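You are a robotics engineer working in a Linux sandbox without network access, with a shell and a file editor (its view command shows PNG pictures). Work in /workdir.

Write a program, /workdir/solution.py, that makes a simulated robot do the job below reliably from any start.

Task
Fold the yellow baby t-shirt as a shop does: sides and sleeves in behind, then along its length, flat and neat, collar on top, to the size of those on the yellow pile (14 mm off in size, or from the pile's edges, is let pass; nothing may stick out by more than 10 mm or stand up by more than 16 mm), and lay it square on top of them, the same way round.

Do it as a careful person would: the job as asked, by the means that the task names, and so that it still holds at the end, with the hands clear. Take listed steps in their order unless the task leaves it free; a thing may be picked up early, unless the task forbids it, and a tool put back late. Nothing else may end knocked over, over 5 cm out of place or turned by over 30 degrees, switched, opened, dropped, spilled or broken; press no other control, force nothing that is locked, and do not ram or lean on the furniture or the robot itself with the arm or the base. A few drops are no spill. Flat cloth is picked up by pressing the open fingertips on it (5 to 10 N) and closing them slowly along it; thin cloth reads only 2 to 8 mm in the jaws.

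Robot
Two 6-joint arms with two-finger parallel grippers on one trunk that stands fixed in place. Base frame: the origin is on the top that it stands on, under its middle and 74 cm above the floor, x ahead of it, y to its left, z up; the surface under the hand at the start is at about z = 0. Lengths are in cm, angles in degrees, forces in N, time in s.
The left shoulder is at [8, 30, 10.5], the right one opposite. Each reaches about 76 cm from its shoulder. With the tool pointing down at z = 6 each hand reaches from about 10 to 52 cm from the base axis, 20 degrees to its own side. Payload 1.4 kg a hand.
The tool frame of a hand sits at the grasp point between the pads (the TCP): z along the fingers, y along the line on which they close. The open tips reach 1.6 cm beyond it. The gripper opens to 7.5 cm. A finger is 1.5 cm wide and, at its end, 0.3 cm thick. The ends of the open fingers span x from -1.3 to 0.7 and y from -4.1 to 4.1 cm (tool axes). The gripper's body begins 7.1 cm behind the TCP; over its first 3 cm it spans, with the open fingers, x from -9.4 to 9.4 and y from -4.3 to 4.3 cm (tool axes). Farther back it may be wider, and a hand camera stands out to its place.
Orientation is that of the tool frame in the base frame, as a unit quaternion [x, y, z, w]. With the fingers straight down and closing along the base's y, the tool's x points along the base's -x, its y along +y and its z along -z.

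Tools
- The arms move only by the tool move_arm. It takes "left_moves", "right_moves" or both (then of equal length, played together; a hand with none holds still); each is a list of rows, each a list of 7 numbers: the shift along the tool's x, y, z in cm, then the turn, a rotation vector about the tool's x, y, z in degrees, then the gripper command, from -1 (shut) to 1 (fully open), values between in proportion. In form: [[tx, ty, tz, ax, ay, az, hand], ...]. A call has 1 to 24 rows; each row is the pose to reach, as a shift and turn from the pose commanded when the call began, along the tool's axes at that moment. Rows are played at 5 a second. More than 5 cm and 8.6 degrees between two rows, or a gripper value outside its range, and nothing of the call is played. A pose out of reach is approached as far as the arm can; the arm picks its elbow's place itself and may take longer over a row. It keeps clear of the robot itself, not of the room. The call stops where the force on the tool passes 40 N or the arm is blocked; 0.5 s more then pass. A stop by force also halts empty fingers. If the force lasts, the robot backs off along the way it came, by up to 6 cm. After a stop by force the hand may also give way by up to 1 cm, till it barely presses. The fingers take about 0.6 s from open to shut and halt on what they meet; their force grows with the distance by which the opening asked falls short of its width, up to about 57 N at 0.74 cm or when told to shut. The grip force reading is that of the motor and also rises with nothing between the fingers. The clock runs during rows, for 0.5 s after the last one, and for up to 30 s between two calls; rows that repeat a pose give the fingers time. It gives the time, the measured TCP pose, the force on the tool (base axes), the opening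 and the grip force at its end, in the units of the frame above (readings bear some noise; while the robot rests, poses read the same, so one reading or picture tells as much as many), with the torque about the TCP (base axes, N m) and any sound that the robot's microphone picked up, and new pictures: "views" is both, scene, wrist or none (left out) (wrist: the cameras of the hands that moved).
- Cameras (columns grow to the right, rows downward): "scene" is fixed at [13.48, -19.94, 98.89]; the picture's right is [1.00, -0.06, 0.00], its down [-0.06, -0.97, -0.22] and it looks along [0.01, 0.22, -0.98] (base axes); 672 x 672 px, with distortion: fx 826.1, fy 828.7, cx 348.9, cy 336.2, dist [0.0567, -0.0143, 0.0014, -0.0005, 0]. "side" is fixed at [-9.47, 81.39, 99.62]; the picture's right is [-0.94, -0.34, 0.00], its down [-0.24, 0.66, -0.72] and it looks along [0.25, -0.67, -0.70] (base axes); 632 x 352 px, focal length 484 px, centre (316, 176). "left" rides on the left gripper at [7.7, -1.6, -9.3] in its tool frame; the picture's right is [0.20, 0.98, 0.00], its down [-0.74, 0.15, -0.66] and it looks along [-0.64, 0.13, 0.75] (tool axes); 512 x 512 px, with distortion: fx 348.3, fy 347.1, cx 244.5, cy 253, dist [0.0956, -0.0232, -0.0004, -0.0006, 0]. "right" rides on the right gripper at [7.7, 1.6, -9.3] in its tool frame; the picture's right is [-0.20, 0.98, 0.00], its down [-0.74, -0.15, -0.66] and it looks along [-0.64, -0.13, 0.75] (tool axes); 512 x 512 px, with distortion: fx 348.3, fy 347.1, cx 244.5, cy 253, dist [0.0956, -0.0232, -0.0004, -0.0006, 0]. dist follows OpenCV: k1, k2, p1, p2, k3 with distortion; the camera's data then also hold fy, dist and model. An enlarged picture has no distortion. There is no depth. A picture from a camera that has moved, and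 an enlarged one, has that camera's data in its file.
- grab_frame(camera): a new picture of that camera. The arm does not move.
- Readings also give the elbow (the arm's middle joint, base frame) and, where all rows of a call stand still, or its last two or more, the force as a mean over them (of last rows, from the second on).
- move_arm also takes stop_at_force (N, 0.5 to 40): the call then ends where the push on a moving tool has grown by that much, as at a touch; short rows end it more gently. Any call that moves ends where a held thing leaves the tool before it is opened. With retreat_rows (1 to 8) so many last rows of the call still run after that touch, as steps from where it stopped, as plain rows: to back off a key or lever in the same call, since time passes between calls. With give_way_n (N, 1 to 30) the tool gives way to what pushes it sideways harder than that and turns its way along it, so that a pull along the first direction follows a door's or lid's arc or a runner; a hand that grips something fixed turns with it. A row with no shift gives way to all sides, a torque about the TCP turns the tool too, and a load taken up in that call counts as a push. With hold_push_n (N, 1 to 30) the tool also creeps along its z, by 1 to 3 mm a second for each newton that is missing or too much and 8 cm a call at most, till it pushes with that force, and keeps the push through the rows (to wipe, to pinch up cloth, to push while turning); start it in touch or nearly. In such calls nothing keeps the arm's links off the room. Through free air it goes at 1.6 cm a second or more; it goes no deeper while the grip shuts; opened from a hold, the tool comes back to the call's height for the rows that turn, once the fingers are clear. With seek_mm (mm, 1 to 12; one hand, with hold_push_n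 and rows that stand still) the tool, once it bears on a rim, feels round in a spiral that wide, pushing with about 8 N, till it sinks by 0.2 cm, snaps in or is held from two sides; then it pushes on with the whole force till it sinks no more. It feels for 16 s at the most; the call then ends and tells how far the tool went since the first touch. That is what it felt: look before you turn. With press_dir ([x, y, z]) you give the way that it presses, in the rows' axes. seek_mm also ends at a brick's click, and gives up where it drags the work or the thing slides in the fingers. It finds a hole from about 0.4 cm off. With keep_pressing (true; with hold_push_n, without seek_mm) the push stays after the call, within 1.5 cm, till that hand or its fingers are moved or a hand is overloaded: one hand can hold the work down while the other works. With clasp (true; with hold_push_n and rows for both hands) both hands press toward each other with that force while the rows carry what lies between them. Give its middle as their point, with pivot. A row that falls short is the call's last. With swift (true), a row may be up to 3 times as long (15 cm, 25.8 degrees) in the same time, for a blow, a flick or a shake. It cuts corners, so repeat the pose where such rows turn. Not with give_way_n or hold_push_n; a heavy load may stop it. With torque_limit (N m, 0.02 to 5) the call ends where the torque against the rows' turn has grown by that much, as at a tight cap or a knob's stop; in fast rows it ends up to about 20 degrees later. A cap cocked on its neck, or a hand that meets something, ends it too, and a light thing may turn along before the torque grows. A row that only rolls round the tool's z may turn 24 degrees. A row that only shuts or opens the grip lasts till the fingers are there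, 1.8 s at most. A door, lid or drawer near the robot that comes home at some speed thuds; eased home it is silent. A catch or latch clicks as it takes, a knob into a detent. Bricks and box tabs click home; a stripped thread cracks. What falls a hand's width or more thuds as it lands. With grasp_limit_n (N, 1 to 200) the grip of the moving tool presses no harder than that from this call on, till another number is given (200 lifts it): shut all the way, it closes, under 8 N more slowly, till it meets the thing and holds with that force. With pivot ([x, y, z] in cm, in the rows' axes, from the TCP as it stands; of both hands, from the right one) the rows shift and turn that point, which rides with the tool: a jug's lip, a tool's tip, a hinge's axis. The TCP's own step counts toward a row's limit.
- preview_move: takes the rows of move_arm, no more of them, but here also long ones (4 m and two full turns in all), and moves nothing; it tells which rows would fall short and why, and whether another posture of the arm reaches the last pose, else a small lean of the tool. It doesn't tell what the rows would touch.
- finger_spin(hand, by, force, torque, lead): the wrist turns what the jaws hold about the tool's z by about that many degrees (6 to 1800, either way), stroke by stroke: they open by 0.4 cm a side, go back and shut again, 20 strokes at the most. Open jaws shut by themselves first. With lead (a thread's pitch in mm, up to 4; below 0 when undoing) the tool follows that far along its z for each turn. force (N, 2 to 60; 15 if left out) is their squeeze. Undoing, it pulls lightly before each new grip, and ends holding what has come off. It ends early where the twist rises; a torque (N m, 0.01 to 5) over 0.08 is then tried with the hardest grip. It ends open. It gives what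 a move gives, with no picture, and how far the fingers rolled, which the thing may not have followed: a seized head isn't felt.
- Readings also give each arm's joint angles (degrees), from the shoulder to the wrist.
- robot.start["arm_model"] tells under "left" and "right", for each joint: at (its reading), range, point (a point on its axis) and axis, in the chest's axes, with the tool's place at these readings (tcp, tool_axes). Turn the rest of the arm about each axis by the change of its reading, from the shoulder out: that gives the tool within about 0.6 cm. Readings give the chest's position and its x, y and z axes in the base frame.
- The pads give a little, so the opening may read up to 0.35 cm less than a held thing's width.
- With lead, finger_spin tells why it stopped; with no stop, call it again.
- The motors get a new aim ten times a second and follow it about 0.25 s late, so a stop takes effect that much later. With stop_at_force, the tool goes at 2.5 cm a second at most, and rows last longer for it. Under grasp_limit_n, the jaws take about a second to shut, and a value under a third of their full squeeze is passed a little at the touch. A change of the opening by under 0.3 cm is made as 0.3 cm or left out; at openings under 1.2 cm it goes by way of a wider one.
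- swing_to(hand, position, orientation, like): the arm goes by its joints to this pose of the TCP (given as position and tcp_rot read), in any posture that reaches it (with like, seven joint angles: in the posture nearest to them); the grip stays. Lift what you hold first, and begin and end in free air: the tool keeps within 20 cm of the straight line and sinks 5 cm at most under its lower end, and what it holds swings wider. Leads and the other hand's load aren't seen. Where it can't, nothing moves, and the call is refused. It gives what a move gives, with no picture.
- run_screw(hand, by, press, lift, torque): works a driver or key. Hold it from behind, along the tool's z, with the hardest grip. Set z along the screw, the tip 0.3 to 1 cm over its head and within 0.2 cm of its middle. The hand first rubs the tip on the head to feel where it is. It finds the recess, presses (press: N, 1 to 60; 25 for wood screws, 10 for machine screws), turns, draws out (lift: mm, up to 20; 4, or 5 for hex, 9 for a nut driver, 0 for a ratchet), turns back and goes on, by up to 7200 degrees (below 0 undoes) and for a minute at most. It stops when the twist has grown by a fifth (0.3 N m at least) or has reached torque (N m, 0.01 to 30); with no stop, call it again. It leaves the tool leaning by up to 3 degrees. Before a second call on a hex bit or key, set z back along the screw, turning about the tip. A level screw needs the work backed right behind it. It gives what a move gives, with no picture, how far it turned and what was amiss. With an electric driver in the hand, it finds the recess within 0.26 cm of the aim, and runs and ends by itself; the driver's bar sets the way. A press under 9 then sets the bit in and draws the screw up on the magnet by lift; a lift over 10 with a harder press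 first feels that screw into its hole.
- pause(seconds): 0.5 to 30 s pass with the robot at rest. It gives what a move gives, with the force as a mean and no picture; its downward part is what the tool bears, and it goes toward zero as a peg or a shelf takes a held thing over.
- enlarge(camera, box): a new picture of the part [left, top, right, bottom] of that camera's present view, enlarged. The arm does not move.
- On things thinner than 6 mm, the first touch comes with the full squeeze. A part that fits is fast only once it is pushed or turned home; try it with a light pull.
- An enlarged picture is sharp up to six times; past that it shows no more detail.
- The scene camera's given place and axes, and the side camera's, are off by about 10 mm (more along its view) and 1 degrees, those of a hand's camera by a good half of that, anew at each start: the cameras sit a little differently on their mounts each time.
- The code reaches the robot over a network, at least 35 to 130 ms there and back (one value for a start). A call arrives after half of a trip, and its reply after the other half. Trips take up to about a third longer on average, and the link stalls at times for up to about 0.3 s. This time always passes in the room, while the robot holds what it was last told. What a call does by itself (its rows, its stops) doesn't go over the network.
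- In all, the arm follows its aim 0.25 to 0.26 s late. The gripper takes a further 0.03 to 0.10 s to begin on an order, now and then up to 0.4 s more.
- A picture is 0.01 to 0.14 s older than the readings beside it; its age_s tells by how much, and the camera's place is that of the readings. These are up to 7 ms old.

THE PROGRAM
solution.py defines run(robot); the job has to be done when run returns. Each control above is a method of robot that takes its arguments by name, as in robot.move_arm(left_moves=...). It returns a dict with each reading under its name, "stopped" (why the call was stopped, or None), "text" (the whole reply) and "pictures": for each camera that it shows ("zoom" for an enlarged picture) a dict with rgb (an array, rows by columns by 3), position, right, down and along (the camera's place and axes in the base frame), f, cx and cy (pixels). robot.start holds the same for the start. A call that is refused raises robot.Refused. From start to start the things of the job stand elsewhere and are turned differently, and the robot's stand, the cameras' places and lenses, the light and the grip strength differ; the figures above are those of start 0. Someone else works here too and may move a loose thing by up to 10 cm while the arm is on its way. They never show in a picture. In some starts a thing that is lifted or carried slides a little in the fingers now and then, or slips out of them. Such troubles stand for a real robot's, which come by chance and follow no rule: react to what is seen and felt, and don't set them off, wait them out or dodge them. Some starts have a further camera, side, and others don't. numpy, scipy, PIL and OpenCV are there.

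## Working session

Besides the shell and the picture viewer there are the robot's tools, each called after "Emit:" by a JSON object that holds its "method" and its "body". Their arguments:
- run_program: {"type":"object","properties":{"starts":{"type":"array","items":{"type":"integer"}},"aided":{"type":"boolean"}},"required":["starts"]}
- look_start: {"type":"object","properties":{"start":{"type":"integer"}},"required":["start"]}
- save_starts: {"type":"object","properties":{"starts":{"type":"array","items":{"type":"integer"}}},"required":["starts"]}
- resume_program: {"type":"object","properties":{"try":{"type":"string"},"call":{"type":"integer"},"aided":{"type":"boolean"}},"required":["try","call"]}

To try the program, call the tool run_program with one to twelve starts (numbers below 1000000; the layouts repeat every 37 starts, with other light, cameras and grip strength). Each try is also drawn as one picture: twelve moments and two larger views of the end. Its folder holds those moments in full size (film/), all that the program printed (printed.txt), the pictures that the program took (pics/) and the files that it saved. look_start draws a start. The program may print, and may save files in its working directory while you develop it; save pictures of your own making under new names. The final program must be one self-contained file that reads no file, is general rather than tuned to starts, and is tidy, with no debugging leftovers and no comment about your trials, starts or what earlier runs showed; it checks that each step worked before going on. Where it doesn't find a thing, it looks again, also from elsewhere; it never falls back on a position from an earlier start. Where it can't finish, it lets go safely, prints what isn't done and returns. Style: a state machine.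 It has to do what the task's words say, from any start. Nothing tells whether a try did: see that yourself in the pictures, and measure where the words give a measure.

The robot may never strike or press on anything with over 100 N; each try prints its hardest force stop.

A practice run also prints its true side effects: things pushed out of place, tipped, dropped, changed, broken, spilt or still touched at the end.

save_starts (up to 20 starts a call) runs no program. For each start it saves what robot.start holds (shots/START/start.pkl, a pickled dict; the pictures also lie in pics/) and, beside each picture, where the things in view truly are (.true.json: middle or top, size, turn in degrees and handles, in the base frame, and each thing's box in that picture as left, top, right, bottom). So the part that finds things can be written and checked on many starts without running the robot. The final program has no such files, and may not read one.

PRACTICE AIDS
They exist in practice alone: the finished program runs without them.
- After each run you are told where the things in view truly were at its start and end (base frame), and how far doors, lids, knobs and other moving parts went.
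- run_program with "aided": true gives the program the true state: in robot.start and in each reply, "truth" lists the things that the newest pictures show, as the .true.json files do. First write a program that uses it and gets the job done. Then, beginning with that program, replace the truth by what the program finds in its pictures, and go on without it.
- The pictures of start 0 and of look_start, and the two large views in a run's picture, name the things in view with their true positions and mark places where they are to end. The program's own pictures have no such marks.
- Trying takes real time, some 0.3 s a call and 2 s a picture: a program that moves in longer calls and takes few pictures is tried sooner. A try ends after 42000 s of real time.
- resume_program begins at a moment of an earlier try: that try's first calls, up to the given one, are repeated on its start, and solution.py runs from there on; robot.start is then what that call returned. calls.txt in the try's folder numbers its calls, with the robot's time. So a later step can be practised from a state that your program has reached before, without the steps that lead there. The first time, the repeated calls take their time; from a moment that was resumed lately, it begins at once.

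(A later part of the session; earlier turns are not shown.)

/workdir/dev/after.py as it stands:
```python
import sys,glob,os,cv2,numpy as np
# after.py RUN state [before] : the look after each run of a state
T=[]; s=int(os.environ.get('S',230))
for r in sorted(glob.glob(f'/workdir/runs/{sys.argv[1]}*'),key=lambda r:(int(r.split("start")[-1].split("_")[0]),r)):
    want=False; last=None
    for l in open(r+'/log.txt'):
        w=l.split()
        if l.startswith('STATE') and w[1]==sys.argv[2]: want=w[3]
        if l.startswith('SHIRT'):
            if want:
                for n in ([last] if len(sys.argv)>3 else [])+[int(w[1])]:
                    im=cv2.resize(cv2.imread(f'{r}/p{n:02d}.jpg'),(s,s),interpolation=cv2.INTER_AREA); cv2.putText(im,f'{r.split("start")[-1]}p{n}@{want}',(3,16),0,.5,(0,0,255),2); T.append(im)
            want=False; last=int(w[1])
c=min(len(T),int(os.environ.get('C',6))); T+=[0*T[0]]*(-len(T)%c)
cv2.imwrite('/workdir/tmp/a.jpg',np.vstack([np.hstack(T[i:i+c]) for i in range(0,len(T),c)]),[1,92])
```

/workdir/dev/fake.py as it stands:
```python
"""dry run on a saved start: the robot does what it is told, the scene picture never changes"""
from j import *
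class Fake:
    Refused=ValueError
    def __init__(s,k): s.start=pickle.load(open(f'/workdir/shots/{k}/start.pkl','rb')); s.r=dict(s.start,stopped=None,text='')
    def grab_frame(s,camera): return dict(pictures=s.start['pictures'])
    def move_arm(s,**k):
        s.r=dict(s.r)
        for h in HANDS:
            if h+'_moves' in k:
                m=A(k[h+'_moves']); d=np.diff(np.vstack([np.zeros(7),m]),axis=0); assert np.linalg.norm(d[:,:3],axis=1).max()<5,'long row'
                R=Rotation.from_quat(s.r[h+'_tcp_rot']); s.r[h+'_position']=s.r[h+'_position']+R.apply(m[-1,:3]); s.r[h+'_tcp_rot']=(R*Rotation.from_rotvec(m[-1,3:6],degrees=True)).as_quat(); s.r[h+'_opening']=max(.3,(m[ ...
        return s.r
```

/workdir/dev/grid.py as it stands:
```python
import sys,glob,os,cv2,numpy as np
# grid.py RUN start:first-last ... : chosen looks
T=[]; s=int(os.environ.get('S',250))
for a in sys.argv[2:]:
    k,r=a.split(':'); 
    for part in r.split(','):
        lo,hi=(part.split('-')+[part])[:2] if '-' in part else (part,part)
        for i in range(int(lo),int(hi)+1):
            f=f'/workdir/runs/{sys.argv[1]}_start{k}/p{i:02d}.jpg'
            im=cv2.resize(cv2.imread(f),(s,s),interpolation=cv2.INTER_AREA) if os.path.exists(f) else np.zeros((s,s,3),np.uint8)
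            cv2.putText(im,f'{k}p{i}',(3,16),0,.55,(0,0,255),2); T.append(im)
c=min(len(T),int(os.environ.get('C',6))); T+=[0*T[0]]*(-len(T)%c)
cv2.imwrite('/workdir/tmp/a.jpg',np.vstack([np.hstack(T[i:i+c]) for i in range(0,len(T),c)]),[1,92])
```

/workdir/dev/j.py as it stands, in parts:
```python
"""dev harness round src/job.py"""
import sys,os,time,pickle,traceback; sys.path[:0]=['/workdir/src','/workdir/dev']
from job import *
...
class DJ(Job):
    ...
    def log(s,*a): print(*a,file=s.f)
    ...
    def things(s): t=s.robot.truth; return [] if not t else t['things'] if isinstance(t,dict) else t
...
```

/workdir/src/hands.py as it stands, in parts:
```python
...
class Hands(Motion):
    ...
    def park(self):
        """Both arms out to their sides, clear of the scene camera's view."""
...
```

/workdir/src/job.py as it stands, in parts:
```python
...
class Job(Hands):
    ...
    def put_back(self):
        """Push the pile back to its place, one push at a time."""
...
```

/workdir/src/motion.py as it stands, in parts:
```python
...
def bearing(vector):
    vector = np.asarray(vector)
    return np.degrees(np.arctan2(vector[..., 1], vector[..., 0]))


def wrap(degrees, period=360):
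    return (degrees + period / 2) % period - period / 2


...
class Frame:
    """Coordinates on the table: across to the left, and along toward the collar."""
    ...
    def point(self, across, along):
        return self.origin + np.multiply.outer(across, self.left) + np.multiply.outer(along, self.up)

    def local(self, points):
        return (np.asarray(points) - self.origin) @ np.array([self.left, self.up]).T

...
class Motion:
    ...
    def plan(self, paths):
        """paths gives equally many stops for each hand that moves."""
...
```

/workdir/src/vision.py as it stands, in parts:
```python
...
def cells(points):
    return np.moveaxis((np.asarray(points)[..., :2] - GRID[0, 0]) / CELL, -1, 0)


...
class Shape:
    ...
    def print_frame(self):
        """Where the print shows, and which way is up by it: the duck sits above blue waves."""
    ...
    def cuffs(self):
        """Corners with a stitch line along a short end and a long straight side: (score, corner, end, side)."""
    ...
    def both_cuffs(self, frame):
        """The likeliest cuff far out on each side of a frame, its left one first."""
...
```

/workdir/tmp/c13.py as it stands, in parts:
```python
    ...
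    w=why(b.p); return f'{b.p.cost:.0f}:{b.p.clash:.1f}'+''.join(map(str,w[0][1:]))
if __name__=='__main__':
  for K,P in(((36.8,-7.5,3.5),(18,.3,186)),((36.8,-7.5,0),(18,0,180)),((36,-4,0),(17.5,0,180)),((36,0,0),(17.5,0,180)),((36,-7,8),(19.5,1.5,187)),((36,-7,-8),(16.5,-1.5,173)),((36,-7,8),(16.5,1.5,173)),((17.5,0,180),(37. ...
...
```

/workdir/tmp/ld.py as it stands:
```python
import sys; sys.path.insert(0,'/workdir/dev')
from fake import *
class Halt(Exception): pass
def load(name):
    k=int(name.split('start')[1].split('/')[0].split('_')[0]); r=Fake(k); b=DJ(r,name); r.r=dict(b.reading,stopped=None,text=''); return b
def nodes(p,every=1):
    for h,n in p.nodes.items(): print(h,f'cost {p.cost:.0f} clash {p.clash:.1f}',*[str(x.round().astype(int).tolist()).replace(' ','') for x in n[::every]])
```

View /workdir/tmp/a.jpg

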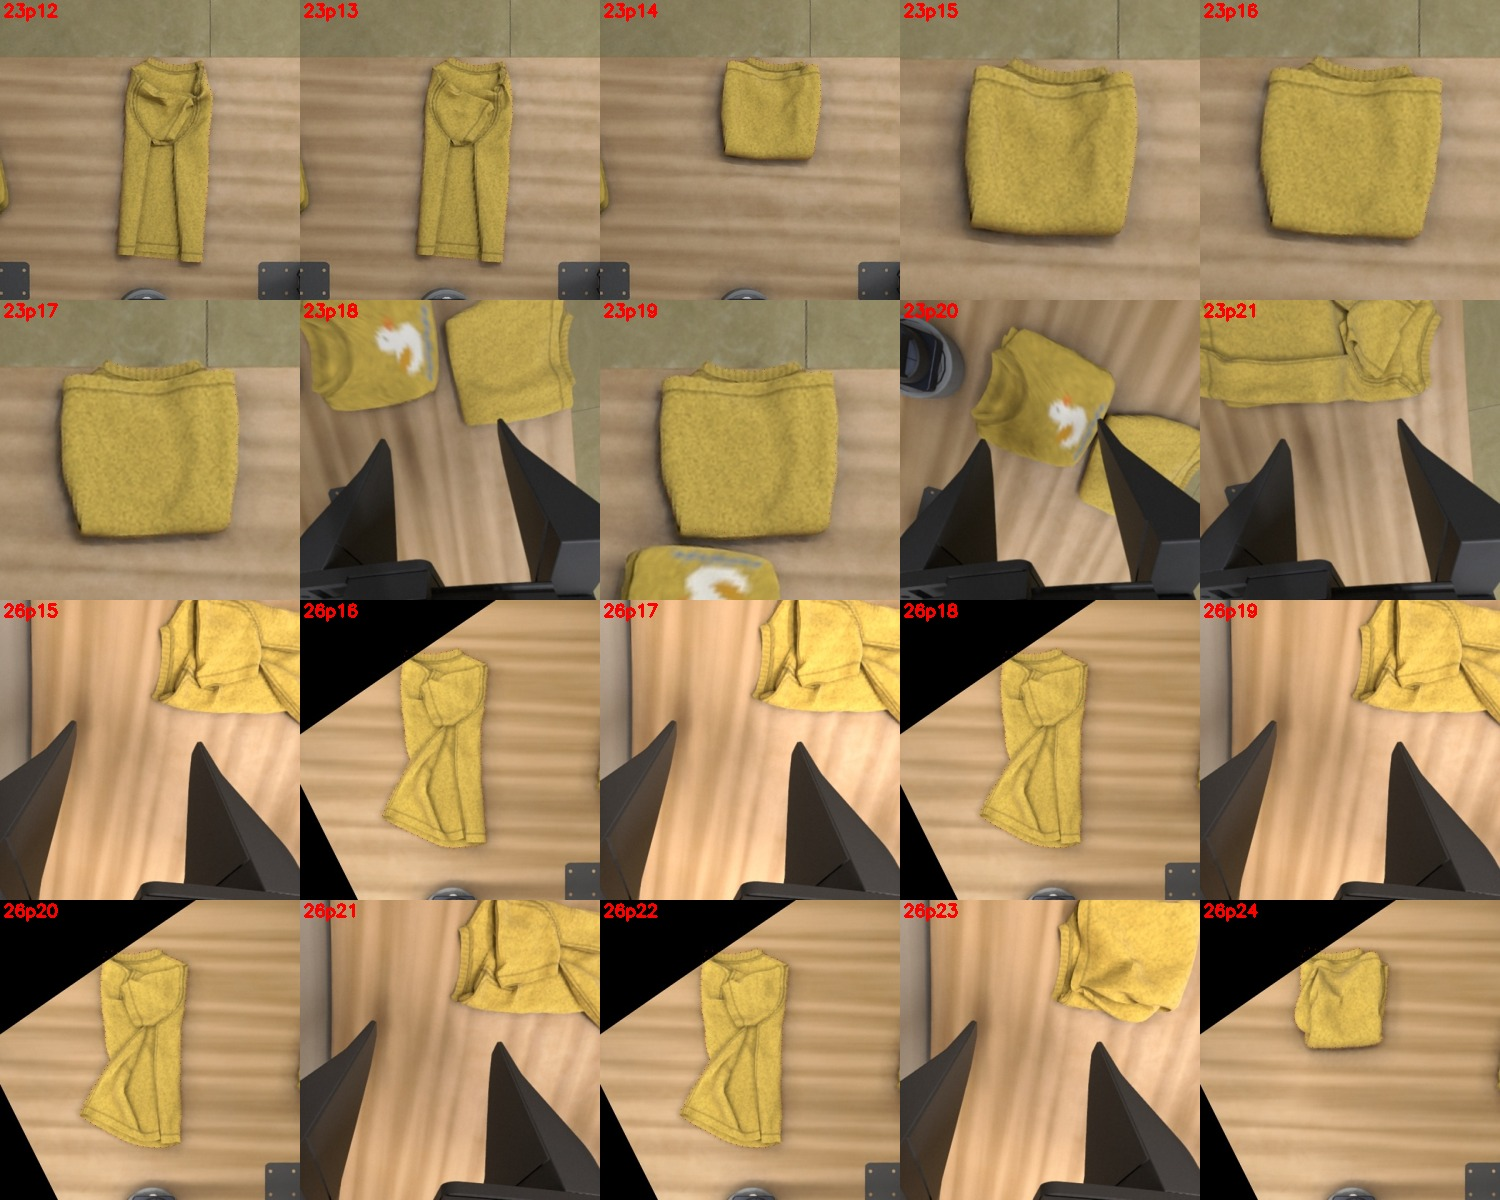

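```bash
cd /workdir && for s in 23 17 27 26; do echo == $s; awk '/STATE stack/,/STATE check_stack/' runs/115_start$s/log.txt | cut -c1-220; done
```

```text
== 23
STATE stack call 180
  plan cost=2 clash=-1.5
  #182 t=493 w=1563 |r [ 24.9 -11.2  20.7] d=[ 0.  0. -0.] [-88.   4.  28.] o=7.5 f=-3.4
OVER [25. -9.] [25.4 -9.  34.2]
SHIRT 19 276 top=2.7 z=1.0 open=0.3
NOTE K [17.7 17.3] -1
  plan cost=1 clash=-1.8
  #183 t=495 w=1565 |r [18.2 -1.7 20.6] d=[-0.  -0.1 -0.1] [-58. -10.  26.] o=7.5 f=-3.8
OVER [18.  0.] [17.4 -0.  33. ]
NOTE V [0.8 0.2] 4.2
  plan cost=2 clash=-1.7
  #184 t=500 w=1569 |r [ 14.9 -50.3  13.9] d=[-0.1 -0.3 -0.1] [-36.  17.  -2.] o=7.5 f=0.9
  plan cost=37 clash=-1.0
  #185 t=507 w=1577 |l [41.3  2.6  3.5] d=[-0.   0.1 -0.3] [-18. -11. -32.] o=4.49 f=1.3 |r [ 40.9 -13.6   4. ] d=[-0.  -0.   0.2] [16. -9. 33.] o=4.49 f=-0.8
  plan cost=35 clash=-1.0
  #187 t=510 w=1582 |l [41.3  2.5  1.5] d=[-0.  -0.   0.6] [-18. -11. -32.] o=4.49 f=3.0 |r [ 41.1 -13.4   1.3] d=[0.2 0.1 0.5] [16. -9. 33.] o=4.49 f=3.3
  #188 t=511 w=1587 |l [40.6  0.8  1.8] d=[-0.1  0.1  0.1] [-18. -11. -32.] o=4.49 f=-0.2 |r [ 40.5 -12.    1.4] d=[ 0.1 -0.2 -0.2] [16. -9. 33.] o=4.49 f=0.4
  #189 t=513 w=1602 |l [40.8  0.6  1.1] d=[ 0.1 -0.1  0.6] [-18. -11. -32.] o=0.4 f=2.8 |r [ 40.4 -11.6   0.9] d=[-0.   0.2  0.5] [16. -9. 33.] o=0.36 f=2.5
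PINCH calls 2 ('l', 0.4) ('r', 0.36)
  #191 t=521 w=1695 |l [14.   6.4  7.5] d=[-0.1 -0.3  0.3] [-168.   15.  -48.] o=0.4 f=1.2 |r [13.  -5.5  7.7] d=[0.1 0.3 0.5] [143.  20.  52.] o=0.34 f=2.4
  #192 t=522 w=1706 |l [14.   6.4  7.4] d=[-0.  -0.3  0.2] [-168.   15.  -48.] o=2.18 f=0.6 |r [13.1 -5.4  7.8] d=[0.2 0.3 0.6] [143.  20.  52.] o=2.25 f=1.2
  #193 t=524 w=1720 |l [12.8 12.5 13. ] d=[-0.1 -0.1 -0.2] [-168.   11.  -35.] o=2.18 f=-1.0 |r [ 10.8 -11.2  13. ] d=[ 0.1  0.  -0.2] [158.  12.  40.] o=2.25 f=-2.5
STATE check_stack call 193
== 17
STATE stack call 192
  plan cost=1 clash=-1.5
  #193 t=545 w=1641 |r [ 15.1 -50.   14.1] d=[ 0.1 -0.   0.1] [-36.   9. -10.] o=7.47 f=3.0
SHIRT 25 243 top=3.1 z=1.1 open=0.28
NOTE K [16.1 17.2] 180
  plan cost=2 clash=-1.3
  #195 t=550 w=1647 |r [36.7 -2.  21.8] d=[-0.  -0.1  0.1] [-78.  -1.  28.] o=7.47 f=-3.5
OVER [37. -0.] [37.1  0.7 35.5]
NOTE V [-0.1  0. ] -0.2
  plan cost=1 clash=-1.5
  #196 t=555 w=1652 |r [ 15.1 -49.9  14.1] d=[0.1 0.1 0.1] [-36.   9. -10.] o=7.47 f=2.5
  plan cost=41 clash=-1.0
  #198 t=566 w=1663 |l [14.   6.2  3.8] d=[-0.1 -0.1  0. ] [-163.   10.  -33.] o=4.48 f=2.2 |r [14.1 -8.   3.8] d=[-0. -0.  0.] [163.  10.  33.] o=4.48 f=-3.9
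  plan cost=27 clash=-1.0
  #200 t=569 w=1671 |l [14.   6.1  1.4] d=[-0.  -0.2  0.5] [-163.   10.  -33.] o=4.48 f=6.8 |r [14.1 -7.9  1.6] d=[0.  0.  0.8] [163.  10.  33.] o=4.48 f=10.8
  #201 t=571 w=1682 |l [14.6  4.9  1.5] d=[-0.   0.3 -0.2] [-163.   10.  -33.] o=4.48 f=-0.9 |r [14.6 -6.4  1.8] d=[-0.  -0.2 -0.1] [163.  10.  33.] o=4.48 f=-3.0
  #202 t=572 w=1701 |l [14.8  3.9  1.1] d=[ 0.1 -0.6  0.7] [-163.   10.  -33.] o=0.81 f=3.4 |r [14.7 -5.5  1.5] d=[0.1 0.7 0.9] [163.  10.  33.] o=0.55 f=3.6
PINCH calls 2 ('l', 0.81) ('r', 0.55)
  #204 t=580 w=1813 |l [41.1  4.6  8. ] d=[ 0.  -0.3  0.8] [-20.  -1. -61.] o=0.78 f=1.2 |r [40.7 -5.6  7.4] d=[0.2 0.2 0.2] [ 14. -10.  80.] o=0.52 f=-0.8
  #205 t=582 w=1826 |l [41.1  4.7  7.8] d=[ 0.  -0.2  0.6] [-20.  -1. -61.] o=2.18 f=0.0 |r [40.7 -5.6  7.4] d=[0.1 0.2 0.2] [ 14. -10.  80.] o=2.22 f=1.4
  #206 t=583 w=1839 |l [43.1 10.5 13.3] d=[-0.1 -0.   0.1] [-20.   7. -49.] o=2.18 f=-3.1 |r [ 41.9 -11.7  12.9] d=[-0.1 -0.1 -0.3] [14.  4. 50.] o=2.22 f=-0.4
STATE check_stack call 206
== 27
STATE stack call 168
SHIRT 18 255 top=3.4 z=1.1 open=0.28
NOTE K [16.4 17.4] -181
  plan cost=2 clash=-1.7
  #170 t=457 w=1426 |r [37.1 -2.5 21.7] d=[-0.1 -0.1  0.1] [-78.  -1.  28.] o=7.45 f=-5.0
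OVER [37. -1.] [36.9 -0.1 35.2]
NOTE V [ 0.5 -0.3] 0.3
  plan cost=1 clash=-1.6
  #171 t=462 w=1431 |r [ 15.3 -50.1  14.1] d=[ 0.3 -0.1  0.1] [-36.   9. -10.] o=7.45 f=2.2
  plan cost=54 clash=-0.9
  #173 t=472 w=1440 |l [13.8  7.   3.8] d=[-0.2  0.1  0. ] [-164.    9.  -33.] o=4.5 f=2.5 |r [13.8 -7.8  3.7] d=[ 0.1 -0.1 -0.1] [162.  11.  32.] o=4.45 f=2.7
  plan cost=42 clash=-0.9
  #175 t=475 w=1449 |l [13.8  7.   1.5] d=[-0.1  0.2  0.7] [-164.    9.  -33.] o=4.5 f=9.9 |r [13.7 -7.7  1.6] d=[-0.1 -0.   0.8] [162.  11.  32.] o=4.45 f=12.2
  #176 t=477 w=1459 |l [14.3  5.4  1.6] d=[-0.2  0.3 -0.2] [-164.    9.  -33.] o=4.5 f=-1.0 |r [14.3 -6.1  1.7] d=[ 0.  -0.2 -0.2] [162.  11.  32.] o=4.45 f=-1.0
  #177 t=478 w=1480 |l [14.7  4.6  1.3] d=[ 0.2 -0.6  0.7] [-164.    9.  -33.] o=0.75 f=3.5 |r [14.4 -5.4  1.2] d=[0.1 0.5 0.6] [162.  11.  32.] o=0.82 f=3.0
PINCH calls 2 ('l', 0.75) ('r', 0.82)
  #179 t=487 w=1591 |l [42.2  4.   7.9] d=[ 0.1 -0.2  0.7] [-39.  -6. -84.] o=0.45 f=2.5 |r [40.7 -6.6  7.3] d=[-0.   0.1  0.1] [10. -5. 73.] o=0.78 f=1.3
  #180 t=493 w=1650 |l [42.   4.1  7.5] d=[-0.1 -0.1  0.3] [-39.  -6. -84.] o=2.24 f=1.2 |r [40.7 -6.6  7.6] d=[-0.1  0.1  0.4] [10. -5. 73.] o=2.18 f=0.2
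  #181 t=495 w=1664 |l [44.4  9.6 12.8] d=[-0.1 -0.1 -0.4] [-24.  11. -64.] o=2.24 f=-1.4 |r [ 41.7 -12.6  13.1] d=[-0.1  0.  -0.1] [10.  7. 51.] o=2.18 f=0.0
STATE check_stack call 181
== 26
STATE stack call 215
  plan cost=2 clash=-1.3
  #216 t=598 w=1813 |r [ 15.2 -50.   14. ] d=[ 0.2 -0.  -0. ] [-66.   9. -10.] o=7.51 f=3.3
SHIRT 33 237 top=4.4 z=1.2 open=0.27
NOTE K [16.  17.4] -180
  plan cost=2 clash=-1.4
  #218 t=602 w=1819 |r [36.6 -2.4 19.7] d=[ 0.  -0.1  0. ] [-78.  -1.  28.] o=7.51 f=-0.8
OVER [37. -0.] [36.8  0.4 32.5]
NOTE V [0.  0.2] 0.4
  plan cost=2 clash=-1.3
  #219 t=607 w=1823 |r [ 15.1 -50.   13.9] d=[ 0.1  0.  -0.1] [-66.   9. -10.] o=7.51 f=0.3
  plan cost=60 clash=-0.4
  #221 t=619 w=1835 |l [13.7  6.9  3.8] d=[0.1 0.1 0.1] [-163.   10.  -33.] o=4.46 f=0.6 |r [13.7 -7.   3.7] d=[ 0.1 -0.2 -0.1] [163.  10.  33.] o=4.51 f=1.0
  plan cost=46 clash=-0.4
  #223 t=622 w=1840 |l [13.7  6.9  1.4] d=[0.1 0.  0.5] [-163.   10.  -33.] o=4.46 f=10.5 |r [13.7 -6.8  1.7] d=[ 0.1 -0.   0.8] [163.  10.  33.] o=4.51 f=14.6
  #224 t=623 w=1847 |l [14.3  5.4  1.5] d=[ 0.1  0.3 -0.2] [-163.   10.  -33.] o=4.46 f=2.4 |r [14.2 -5.4  1.8] d=[ 0.1 -0.3 -0.2] [163.  10.  33.] o=4.51 f=0.7
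  #225 t=625 w=1866 |l [14.2  4.8  0.8] d=[ 0.1 -0.3  0.4] [-163.   10.  -33.] o=0.35 f=2.6 |r [14.4 -4.7  1.2] d=[0.2 0.3 0.4] [163.  10.  33.] o=0.35 f=2.3
PINCH calls 2 ('l', 0.35) ('r', 0.35)
  #227 t=634 w=1968 |l [40.5  5.4  7.3] d=[ 0.3 -0.   0.1] [-11.  -6. -81.] o=0.32 f=1.2 |r [41.5 -4.5  7.5] d=[0.2 0.1 0.3] [23.  3. 68.] o=0.32 f=1.5
  #228 t=634 w=1977 |l [40.4  5.4  7.7] d=[ 0.2 -0.1  0.5] [-11.  -6. -81.] o=2.24 f=1.0 |r [41.5 -4.5  7.4] d=[0.2 0.1 0.2] [23.  3. 68.] o=2.21 f=0.0
  #229 t=636 w=1988 |l [41.4 11.3 12.8] d=[ 0.1  0.  -0.4] [-11.  -1. -51.] o=2.24 f=-1.7 |r [ 43.8 -10.3  13.3] d=[ 0.1 -0.2  0.1] [23. 12. 48.] o=2.21 f=-2.9
STATE check_stack call 229
```

```bash
cd /workdir && S=215 C=7 python3 dev/after.py 115 turn_over before
```

```text
(no output)
```

View /workdir/tmp/a.jpg

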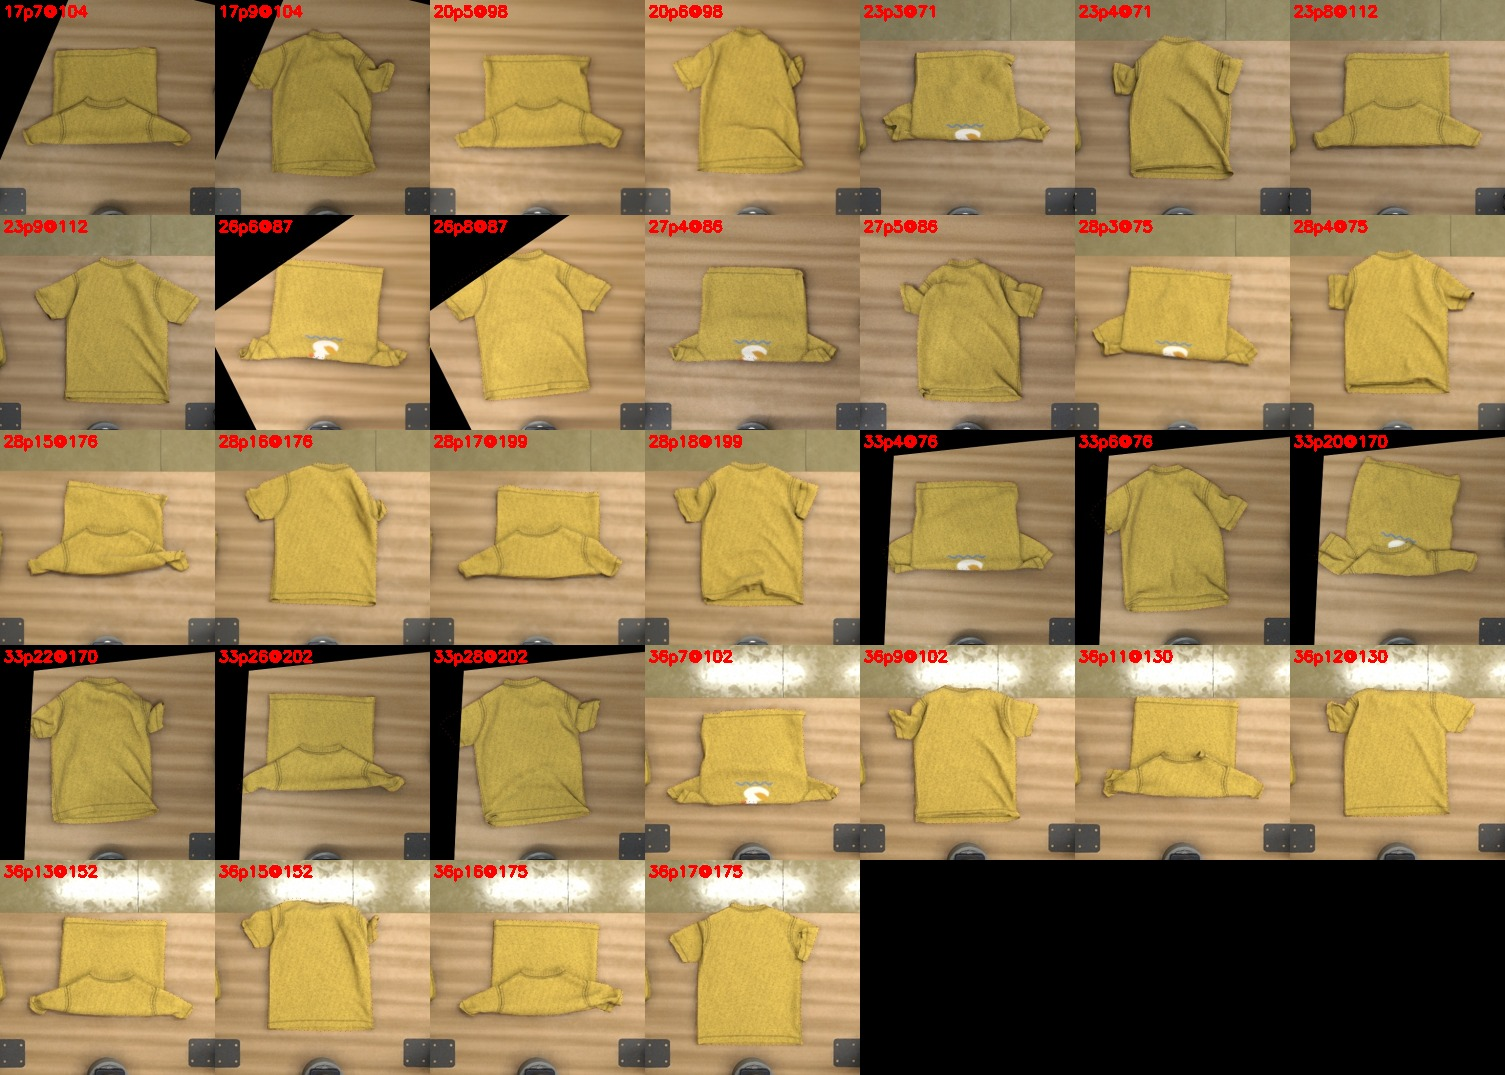

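```bash
cd /workdir && S=187 C=8 python3 dev/grid.py 115 17:3-7 20:2-4 20:7-14 23:5-7 26:3-5 27:3 36:5 28:11-14 33:15-19
```

```text
(no output)
```

View /workdir/tmp/a.jpg

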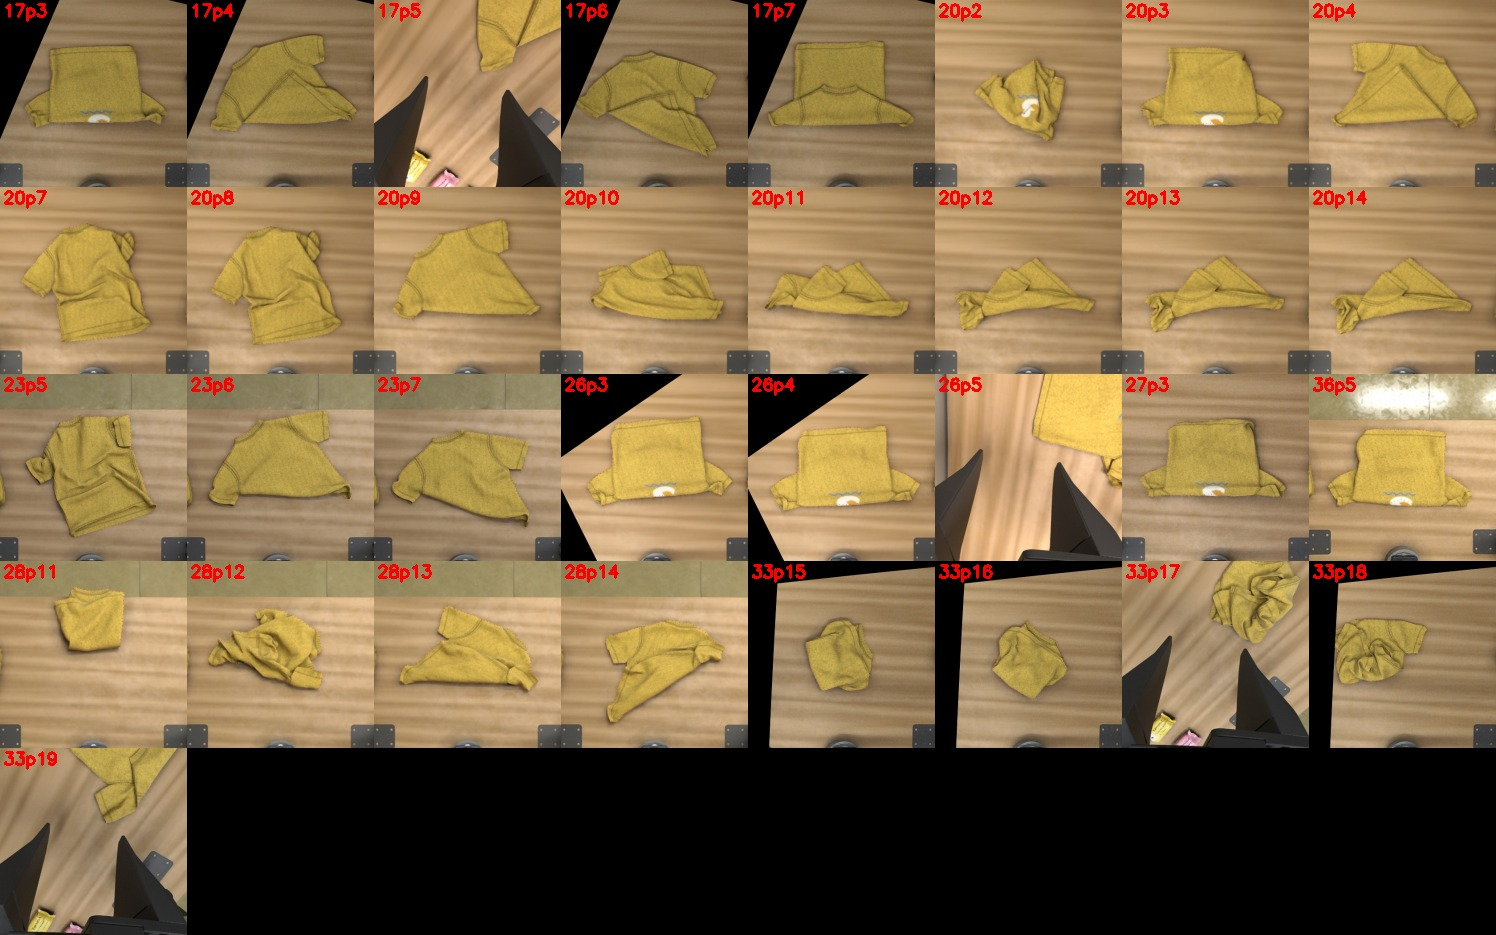

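```bash
cd /workdir && cat > tmp/e8.py <<'EOF'
from ld import *
T=[]
def draw(b,pts,name,cands=()):
    sh=b.shape; F=Frame((28,0),0); n=250; half=26
    U,L=np.meshgrid(np.linspace(half,-half,n),np.linspace(half,-half,n),indexing='ij'); c=cells(F.point(L,U))
    im=cv2.remap(sh.map.rgb,c[1].astype(np.float32),c[0].astype(np.float32),cv2.INTER_LINEAR)[...,::-1].copy()
    px=lambda p: tuple(int(x) for x in (half-F.local(p))*n/2/half)
    for s,p,*_ in cands: cv2.circle(im,px(p),int(1+6*s),(255,0,0),1)
    for p in pts: cv2.circle(im,px(p),4,(0,0,255),-1)
    cv2.putText(im,name,(3,16),0,.5,(0,0,255),2); T.append(im)
def show():
    c=6; T.extend([0*T[0]]*(-len(T)%c)); cv2.imwrite('/workdir/tmp/a.jpg',np.vstack([np.hstack(T[i:i+c]) for i in range(0,len(T),c)]),[1,92])
if __name__=='__main__':
  for nm in ['20/spread_128','20/spread_139','20/spread_150','20/spread_162','20/spread_173','20/spread_250']:
    b=load('115_start'+nm); sh=b.shape
    front=sh.print_frame() or Frame(sh.centre,180)
    if b.cuff_line is not None: front=Frame(sh.centre,front.angle+wrap(b.cuff_line+90-front.angle,180))
    c=sh.both_cuffs(front); draw(b,[x[1] for x in c],nm+f' {b.cuff_line and round(b.cuff_line)}',sh.cuffs())
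  show()
EOF
cd tmp/dry && PYTHONPATH=$PYTHONPATH:/workdir/tmp python3 ../e8.py
```

```text
(no output)
```

View /workdir/tmp/a.jpg

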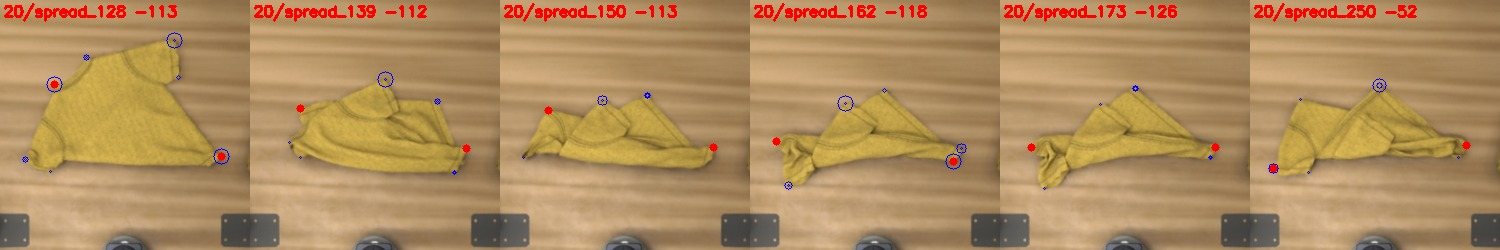

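```bash
cd /workdir && python3 - <<'EOF'
import sys; sys.path.insert(0,'dev')
from j import *
d=pickle.load(open('runs/115_start17/end_241.pkl','rb')); t=d['truth']; t=t['things'] if isinstance(t,dict) else t
for x in t:
    if 'shirt' in x['name'] or 'folded' in x['name'] or 'pile' in x['name']: print({k:v for k,v in x.items() if k!='box'})
EOF
python3 - <<'EOF'
import cv2,numpy as np,glob
T=[]
for s in (17,27):
    F=sorted(glob.glob(f'/workdir/runs/115_start{s}/p*.jpg'))
    L=[l for l in open(f'/workdir/runs/115_start{s}/log.txt')]
    T+=[cv2.resize(cv2.imread(f),(340,340)) for f in (F[-6:-2] if s==17 else F[19:23])]
cv2.imwrite('/workdir/tmp/a.jpg',np.vstack([np.hstack(T[:4]),np.hstack(T[4:])]))
EOF
```

```text
{'name': 'yellow baby t-shirt', 'centre': [34.4, -21.7, 7.1], 'corners': [[24.6, -19.4, 6.5], [31.9, -31.1, 6.5], [45.6, -24.6, 6.5], [38.1, -11.3, 7.0]], 'top_z': 9.0, 'own_corners': [[39.1, -13.5, 6.5], [43.3, -20.9, 6.6], [35.8, -15.8, 7.1], [39.1, -24.4, 7.5]], 'lies_open': 0.27, 'neck': [41.5, -17.0, 6.5]}
{'name': 'folded baby t-shirt', 'centre': [34.6, -22.1, 5.0], 'size': [16.3, 17.8, 2.0], 'yaw': -58.0, 'tilt': 0, 'foot_top_z': [4.0, 6.0]}
{'name': 'folded baby t-shirt', 'centre': [34.3, -21.0, 3.0], 'size': [16.3, 17.8, 2.0], 'yaw': -61.0, 'tilt': 0, 'foot_top_z': [1.8, 4.2]}
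{'name': 'folded baby t-shirt', 'centre': [34.7, -19.2, 1.0], 'size': [16.3, 17.8, 2.0], 'yaw': -64.0, 'tilt': 0, 'foot_top_z': [-0.2, 2.2]}
```

View /workdir/tmp/a.jpg

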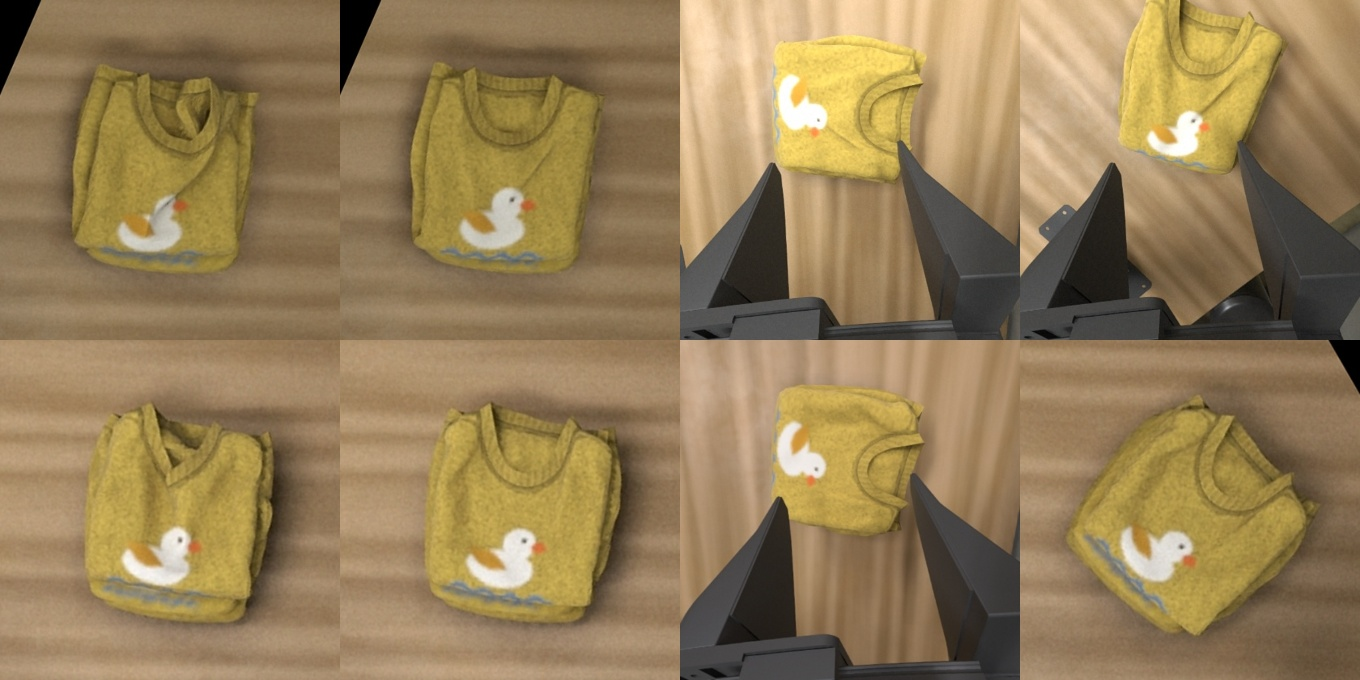

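```bash
cd /workdir && cat > tmp/e9.py <<'EOF'
from ld import *
for nm in ['17/fetch_pile_183','27/fetch_pile_153','23/fetch_pile_174','17/press_sides_149','23/press_sides_146','27/press_sides_120','23/fold_side_128']:
    b=load('115_start'+nm); sh=b.shape; F=b.frame; x=[t for t in b.things() if t['name'].startswith('yellow baby')][0]
    o=F.local(sh.outline); lo,hi=o.min(0),o.max(0)
    ws=[round(np.ptp(o[np.abs(o[:,1]-a)<.5,0]),1) for a in np.linspace(lo[1]+1.5,hi[1]-2.5,5)]
    print(nm,'outl',lo.round(1),hi.round(1),ws,'mid',F.local(x['centre'][:2]).round(1),'neck',F.local(x['neck'][:2]).round(1),'c',*[str(np.r_[F.local(c[:2]),c[2]].round(1).tolist()).replace(' ','') for c in x['corners']])
EOF
cd tmp/dry && PYTHONPATH=$PYTHONPATH:/workdir/tmp python3 ../e9.py
```

```text
17/fetch_pile_183 outl [-7.9 -9. ] [7.9 9. ] [np.float64(13.8), np.float64(15.0), np.float64(15.6), np.float64(15.7), np.float64(15.5)] mid [ 0.1 -0.9] neck [-1.6  8. ] c [-6.3,8.4,0.2] [7.7,6.9,2.3] [7.2,-8.1,0.8] [-6.6,-8.7,1.7]
27/fetch_pile_153 outl [-8.2 -8.8] [8.2 8.8] [np.float64(14.4), np.float64(15.7), np.float64(16.3), np.float64(16.3), np.float64(15.5)] mid [ 0.  -0.9] neck [0.4 8.5] c [-7.3,6.5,2.8] [8.0,6.6,0.5] [7.4,-7.7,1.4] [-6.5,-8.0,0.7]
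23/fetch_pile_174 outl [-8.9 -8.8] [8.9 8.8] [np.float64(15.4), np.float64(16.8), np.float64(17.6), np.float64(17.7), np.float64(17.1)] mid [-0.2 -0.7] neck [-0.7  8.5] c [-8.6,7.4,2.0] [8.5,7.2,1.5] [7.2,-8.3,1.1] [-7.9,-7.7,1.6]
17/press_sides_149 outl [-7.1 -0.9] [ 7.2 34.2] [np.float64(12.5), np.float64(12.6), np.float64(13.1), np.float64(14.0), np.float64(13.5)] mid [-0.1 18.1] neck [-1.  33.4] c [6.2,0.4,0.7] [-6.3,-0.7,1.1] [-5.6,33.9,0.2] [6.4,32.2,1.4]
23/press_sides_146 outl [-7.5 -0.4] [ 7.6 34.6] [np.float64(14.8), np.float64(14.8), np.float64(14.8), np.float64(14.8), np.float64(13.0)] mid [-0.1 18.1] neck [-0.8 33.9] c [6.9,32.7,0.8] [7.3,0.1,0.5] [-7.4,-0.2,1.2] [-5.4,34.6,1.0]
27/press_sides_120 outl [-7.7 -0.1] [ 7.7 34.1] [np.float64(12.7), np.float64(13.4), np.float64(13.9), np.float64(14.8), np.float64(14.1)] mid [-0.  18.1] neck [-0.  33.7] c [-5.8,-0.2,1.5] [-6.8,31.3,1.3] [7.4,32.0,0.8] [6.7,0.1,1.9]
23/fold_side_128 outl [-20.9  -0.3] [21.4 34.2] [np.float64(25.7), np.float64(25.7), np.float64(26.1), np.float64(41.9), np.float64(19.0)] mid [ 0.  17.8] neck [ 0.2 33.3] c [20.9,26.1,0.5] [12.2,0.0,0.3] [-12.7,-0.1,0.2] [-20.5,26.1,0.3]
```

```bash
cd /workdir && cat > tmp/e10.py <<'EOF'
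import sys,glob; sys.path.insert(0,'/workdir/dev')
from j import *
for r in sys.argv[1:]:
    out=[]
    for f in sorted(glob.glob(f'/workdir/runs/{r}/*.pkl'),key=lambda f:int(f[:-4].split('_')[-1])):
        nm=os.path.basename(f)[:-4]
        if not nm.startswith(('learn','fetch','stack','put_b','finish','end','check_st')): continue
        t=pickle.load(open(f,'rb'))['truth']; t=t['things'] if isinstance(t,dict) else t or []
        P=sorted([x for x in t if x['name'].startswith('folded')],key=lambda x:-x['centre'][2])
        if len(P)<3: continue
        F=Frame(P[0]['centre'][:2],P[0]['yaw']+90)
        out.append(f"{nm[:5]}{nm.split('_')[-1]} ({F.origin[0]:.0f},{F.origin[1]:.0f},{F.angle%360:.0f})"+''.join(str(np.r_[F.local(p['centre'][:2]),wrap(p['yaw']-P[0]['yaw'])].round(1).tolist()).replace(' ','').replace('.0','') for p in P[1:]))
    print(r,*out)
EOF
python3 tmp/e10.py 115_start17 115_start27 115_start26 115_start23
```

```text
115_start17 learn0 (31,-23,36)[-0.8,-0.1,1][-0.2,0.5,-2] fetch183 (31,-36,35)[-0.7,-0,1][-0.1,0.5,-2] fetch189 (37,-1,353)[-1.2,0.2,1][-0.8,0.8,-2] stack192 (37,-1,353)[-1.2,0.2,1][-0.8,0.8,-2] check206 (37,-0,354)[-1.2,0.2,1][-0.8,0.8,-2] put_b234 (35,-22,32)[1.1,0.3,-3][2.4,1.6,-6] finis238 (35,-22,32)[1.1,0.3,-3][2.4,1.6,-6] end_2241 (35,-22,32)[1.1,0.3,-3][2.4,1.6,-6]
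115_start27 learn0 (31,-24,326)[-0.9,0.1,1][-0.1,0.6,-1] fetch153 (31,-35,329)[-0.9,0.1,1][-0.1,0.5,-2] fetch160 (37,-5,299)[-0.8,0,2][-0.1,0.6,-1] check181 (37,-0,352)[-1.3,0.1,1][-1,0.6,-2] put_b203 (37,-0,352)[-1.3,0.1,1][-1,0.6,-2] put_b211 (35,-16,326)[-0.9,0,1][-0.1,0.4,3] put_b218 (32,-22,321)[-0.2,-0.2,1][0.9,0,3] put_b223 (31,-23,316)[-0.2,-0.2,1][0.9,-0.1,3] finis225 (31,-23,316)[-0.2,-0.2,1][0.9,-0.1,3] end_2227 (31,-23,316)[-0.2,-0.2,1][0.9,-0.1,3]
115_start26 learn0 (27,-27,339)[-1.5,0.5,1][-0.8,1,-1] fetch206 (27,-34,341)[-1.6,0.3,1][-0.8,0.8,-2] fetch212 (37,-1,5)[-0.4,0.3,0][0,0.8,-2] stack215 (37,-1,5)[-0.4,0.3,0][0,0.8,-2] check229 (37,-1,5)[-0.3,0.4,1][0.1,0.9,-2] put_b251 (37,-1,7)[-0.2,0.4,0][0.2,0.9,-2] put_b253 (36,-7,355)[-0.4,0.2,2][0.3,0.8,-1] put_b257 (30,-27,340)[-0.6,0.6,3][0.7,1,2] finis261 (30,-27,340)[-0.6,0.6,3][0.7,1,2] end_2264 (30,-27,340)[-0.6,0.6,3][0.7,1,2]
115_start23 learn0 (25,32,190)[-0.2,0.4,1][0.5,0.9,-1] fetch174 (25,32,190)[-0.3,0.4,1][0.4,0.9,-1] check193 (18,-0,175)[-1.2,0.2,1][-0.7,0.8,-2] put_b198 (18,-0,175)[-1.2,0.2,1][-0.7,0.8,-2] put_b201 (25,31,178)[0.5,0.9,5][0.9,1.3,2] put_b219 (25,31,178)[0.5,0.9,5][0.9,1.3,2] put_b236 (25,31,178)[0.5,0.9,5][0.9,1.3,2] put_b253 (25,31,178)[0.5,0.9,5][0.9,1.3,2] end_2286 (25,31,178)[0.5,0.9,5][0.9,1.3,2]
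```

```bash
cd /workdir && cat > tmp/e11.py <<'EOF'
from ld import *
for nm in ['17/put_back_228','17/put_back_230','27/put_back_211','23/put_back_198']:
    b=load('115_start'+nm); b.park()
    if b.pile_moved:
        k=sorted(int(f.split('_')[-1][:-4]) for f in os.listdir('/workdir/runs/115_start'+nm.split('/')[0]) if f.endswith('.pkl'))
        b.pile_moved=False
    def play(plan,**k):
        for h,n in plan.nodes.items():
            m=plan.marks; print(nm,h,round(plan.cost),*[f"{n[i,:2].round().astype(int).tolist()}L{np.linalg.norm(n[i,4:]):.0f}/{bearing(n[i,4:]):.0f}/y{n[i,3]:.0f}".replace(' ','') for i in m[2:-3:2]])
        raise Halt
    b.play=play
    try: b.put_back()
    except Halt: pass
EOF
cd tmp/dry && PYTHONPATH=$PYTHONPATH:/workdir/tmp python3 ../e11.py; cd /workdir; grep -A12 "STATE put_back call 228" runs/115_start17/log.txt | cut -c1-150
```

```text
17/put_back_228 left 2 [41,12]L32/-93/y-93 [39,6]L32/-89/y-89 [36,1]L32/-82/y-82 [33,-4]L32/-74/y-74 [31,-10]L32/-67/y-67
17/put_back_230 left 1 [37,7]L32/-86/y-86 [36,2]L32/-83/y-83 [34,-2]L32/-77/y-77 [32,-6]L32/-71/y-71 [31,-11]L32/-66/y-66
STATE put_back call 228
  plan cost=2 clash=-1.8
  #230 t=652 w=2215 |l [36.8  8.9 13.6] d=[ 0.   0.1 -0.4] [-86.   4. -33.] o=7.51 f=-2.0
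STATE put_back call 230
  plan cost=3 clash=-1.5
  #231 t=658 w=2220 |l [15.1 50.1 14. ] d=[0.1 0.1 0. ] [-9.  9.  2.] o=7.51 f=3.0 |r [ 15.1 -50.   14. ] d=[ 0.1 -0.  -0. ] [-36.   9. -10.] o=7.47 f
PILE [36.  -4.9] 6
NOTE B [0.4 1.7] 2
  plan cost=1 clash=-2.5
  #234 t=672 w=2275 |l [28.4 -8.5 13.6] d=[ 0.1  0.  -0.4] [-62.  16. -30.] o=7.51 f=-3.5
STATE put_back call 234
  plan cost=1 clash=-1.6
  #235 t=677 w=2279 |l [15.1 50.2 14.1] d=[0.1 0.2 0.1] [-9.  9.  2.] o=7.51 f=1.3Traceback (most recent call last):
  File "/workdir/tmp/dry/../e11.py", line 3, in <module>
    b=load('115_start'+nm); b.park()
                            ~~~~~~^^
  File "/workdir/src/hands.py", line 135, in park
    self.settle()
    ~~~~~~~~~~~^^
  File "/workdir/src/motion.py", line 454, in settle
    self.reading = self.robot.swing_to(
                   ~~~~~~~~~~~~~~~~~~~^
        hand=hand, position=places[0].tolist(), orientation=rotations[0].as_quat().tolist(),
        ^^^^^^^^^^^^^^^^^^^^^^^^^^^^^^^^^^^^^^^^^^^^^^^^^^^^^^^^^^^^^^^^^^^^^^^^^^^^^^^^^^^^
        like=list(self.reading[hand + "_joint angles"]))
        ^^^^^^^^^^^^^^^^^^^^^^^^^^^^^^^^^^^^^^^^^^^^^^^^
  File "/workdir/dev/h.py", line 18, in f
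    r=getattr(s._r,n)(**k); s.calls+=1
      ~~~~~~~^^^^^^^^
AttributeError: 'Fake' object has no attribute 'swing_to'
```

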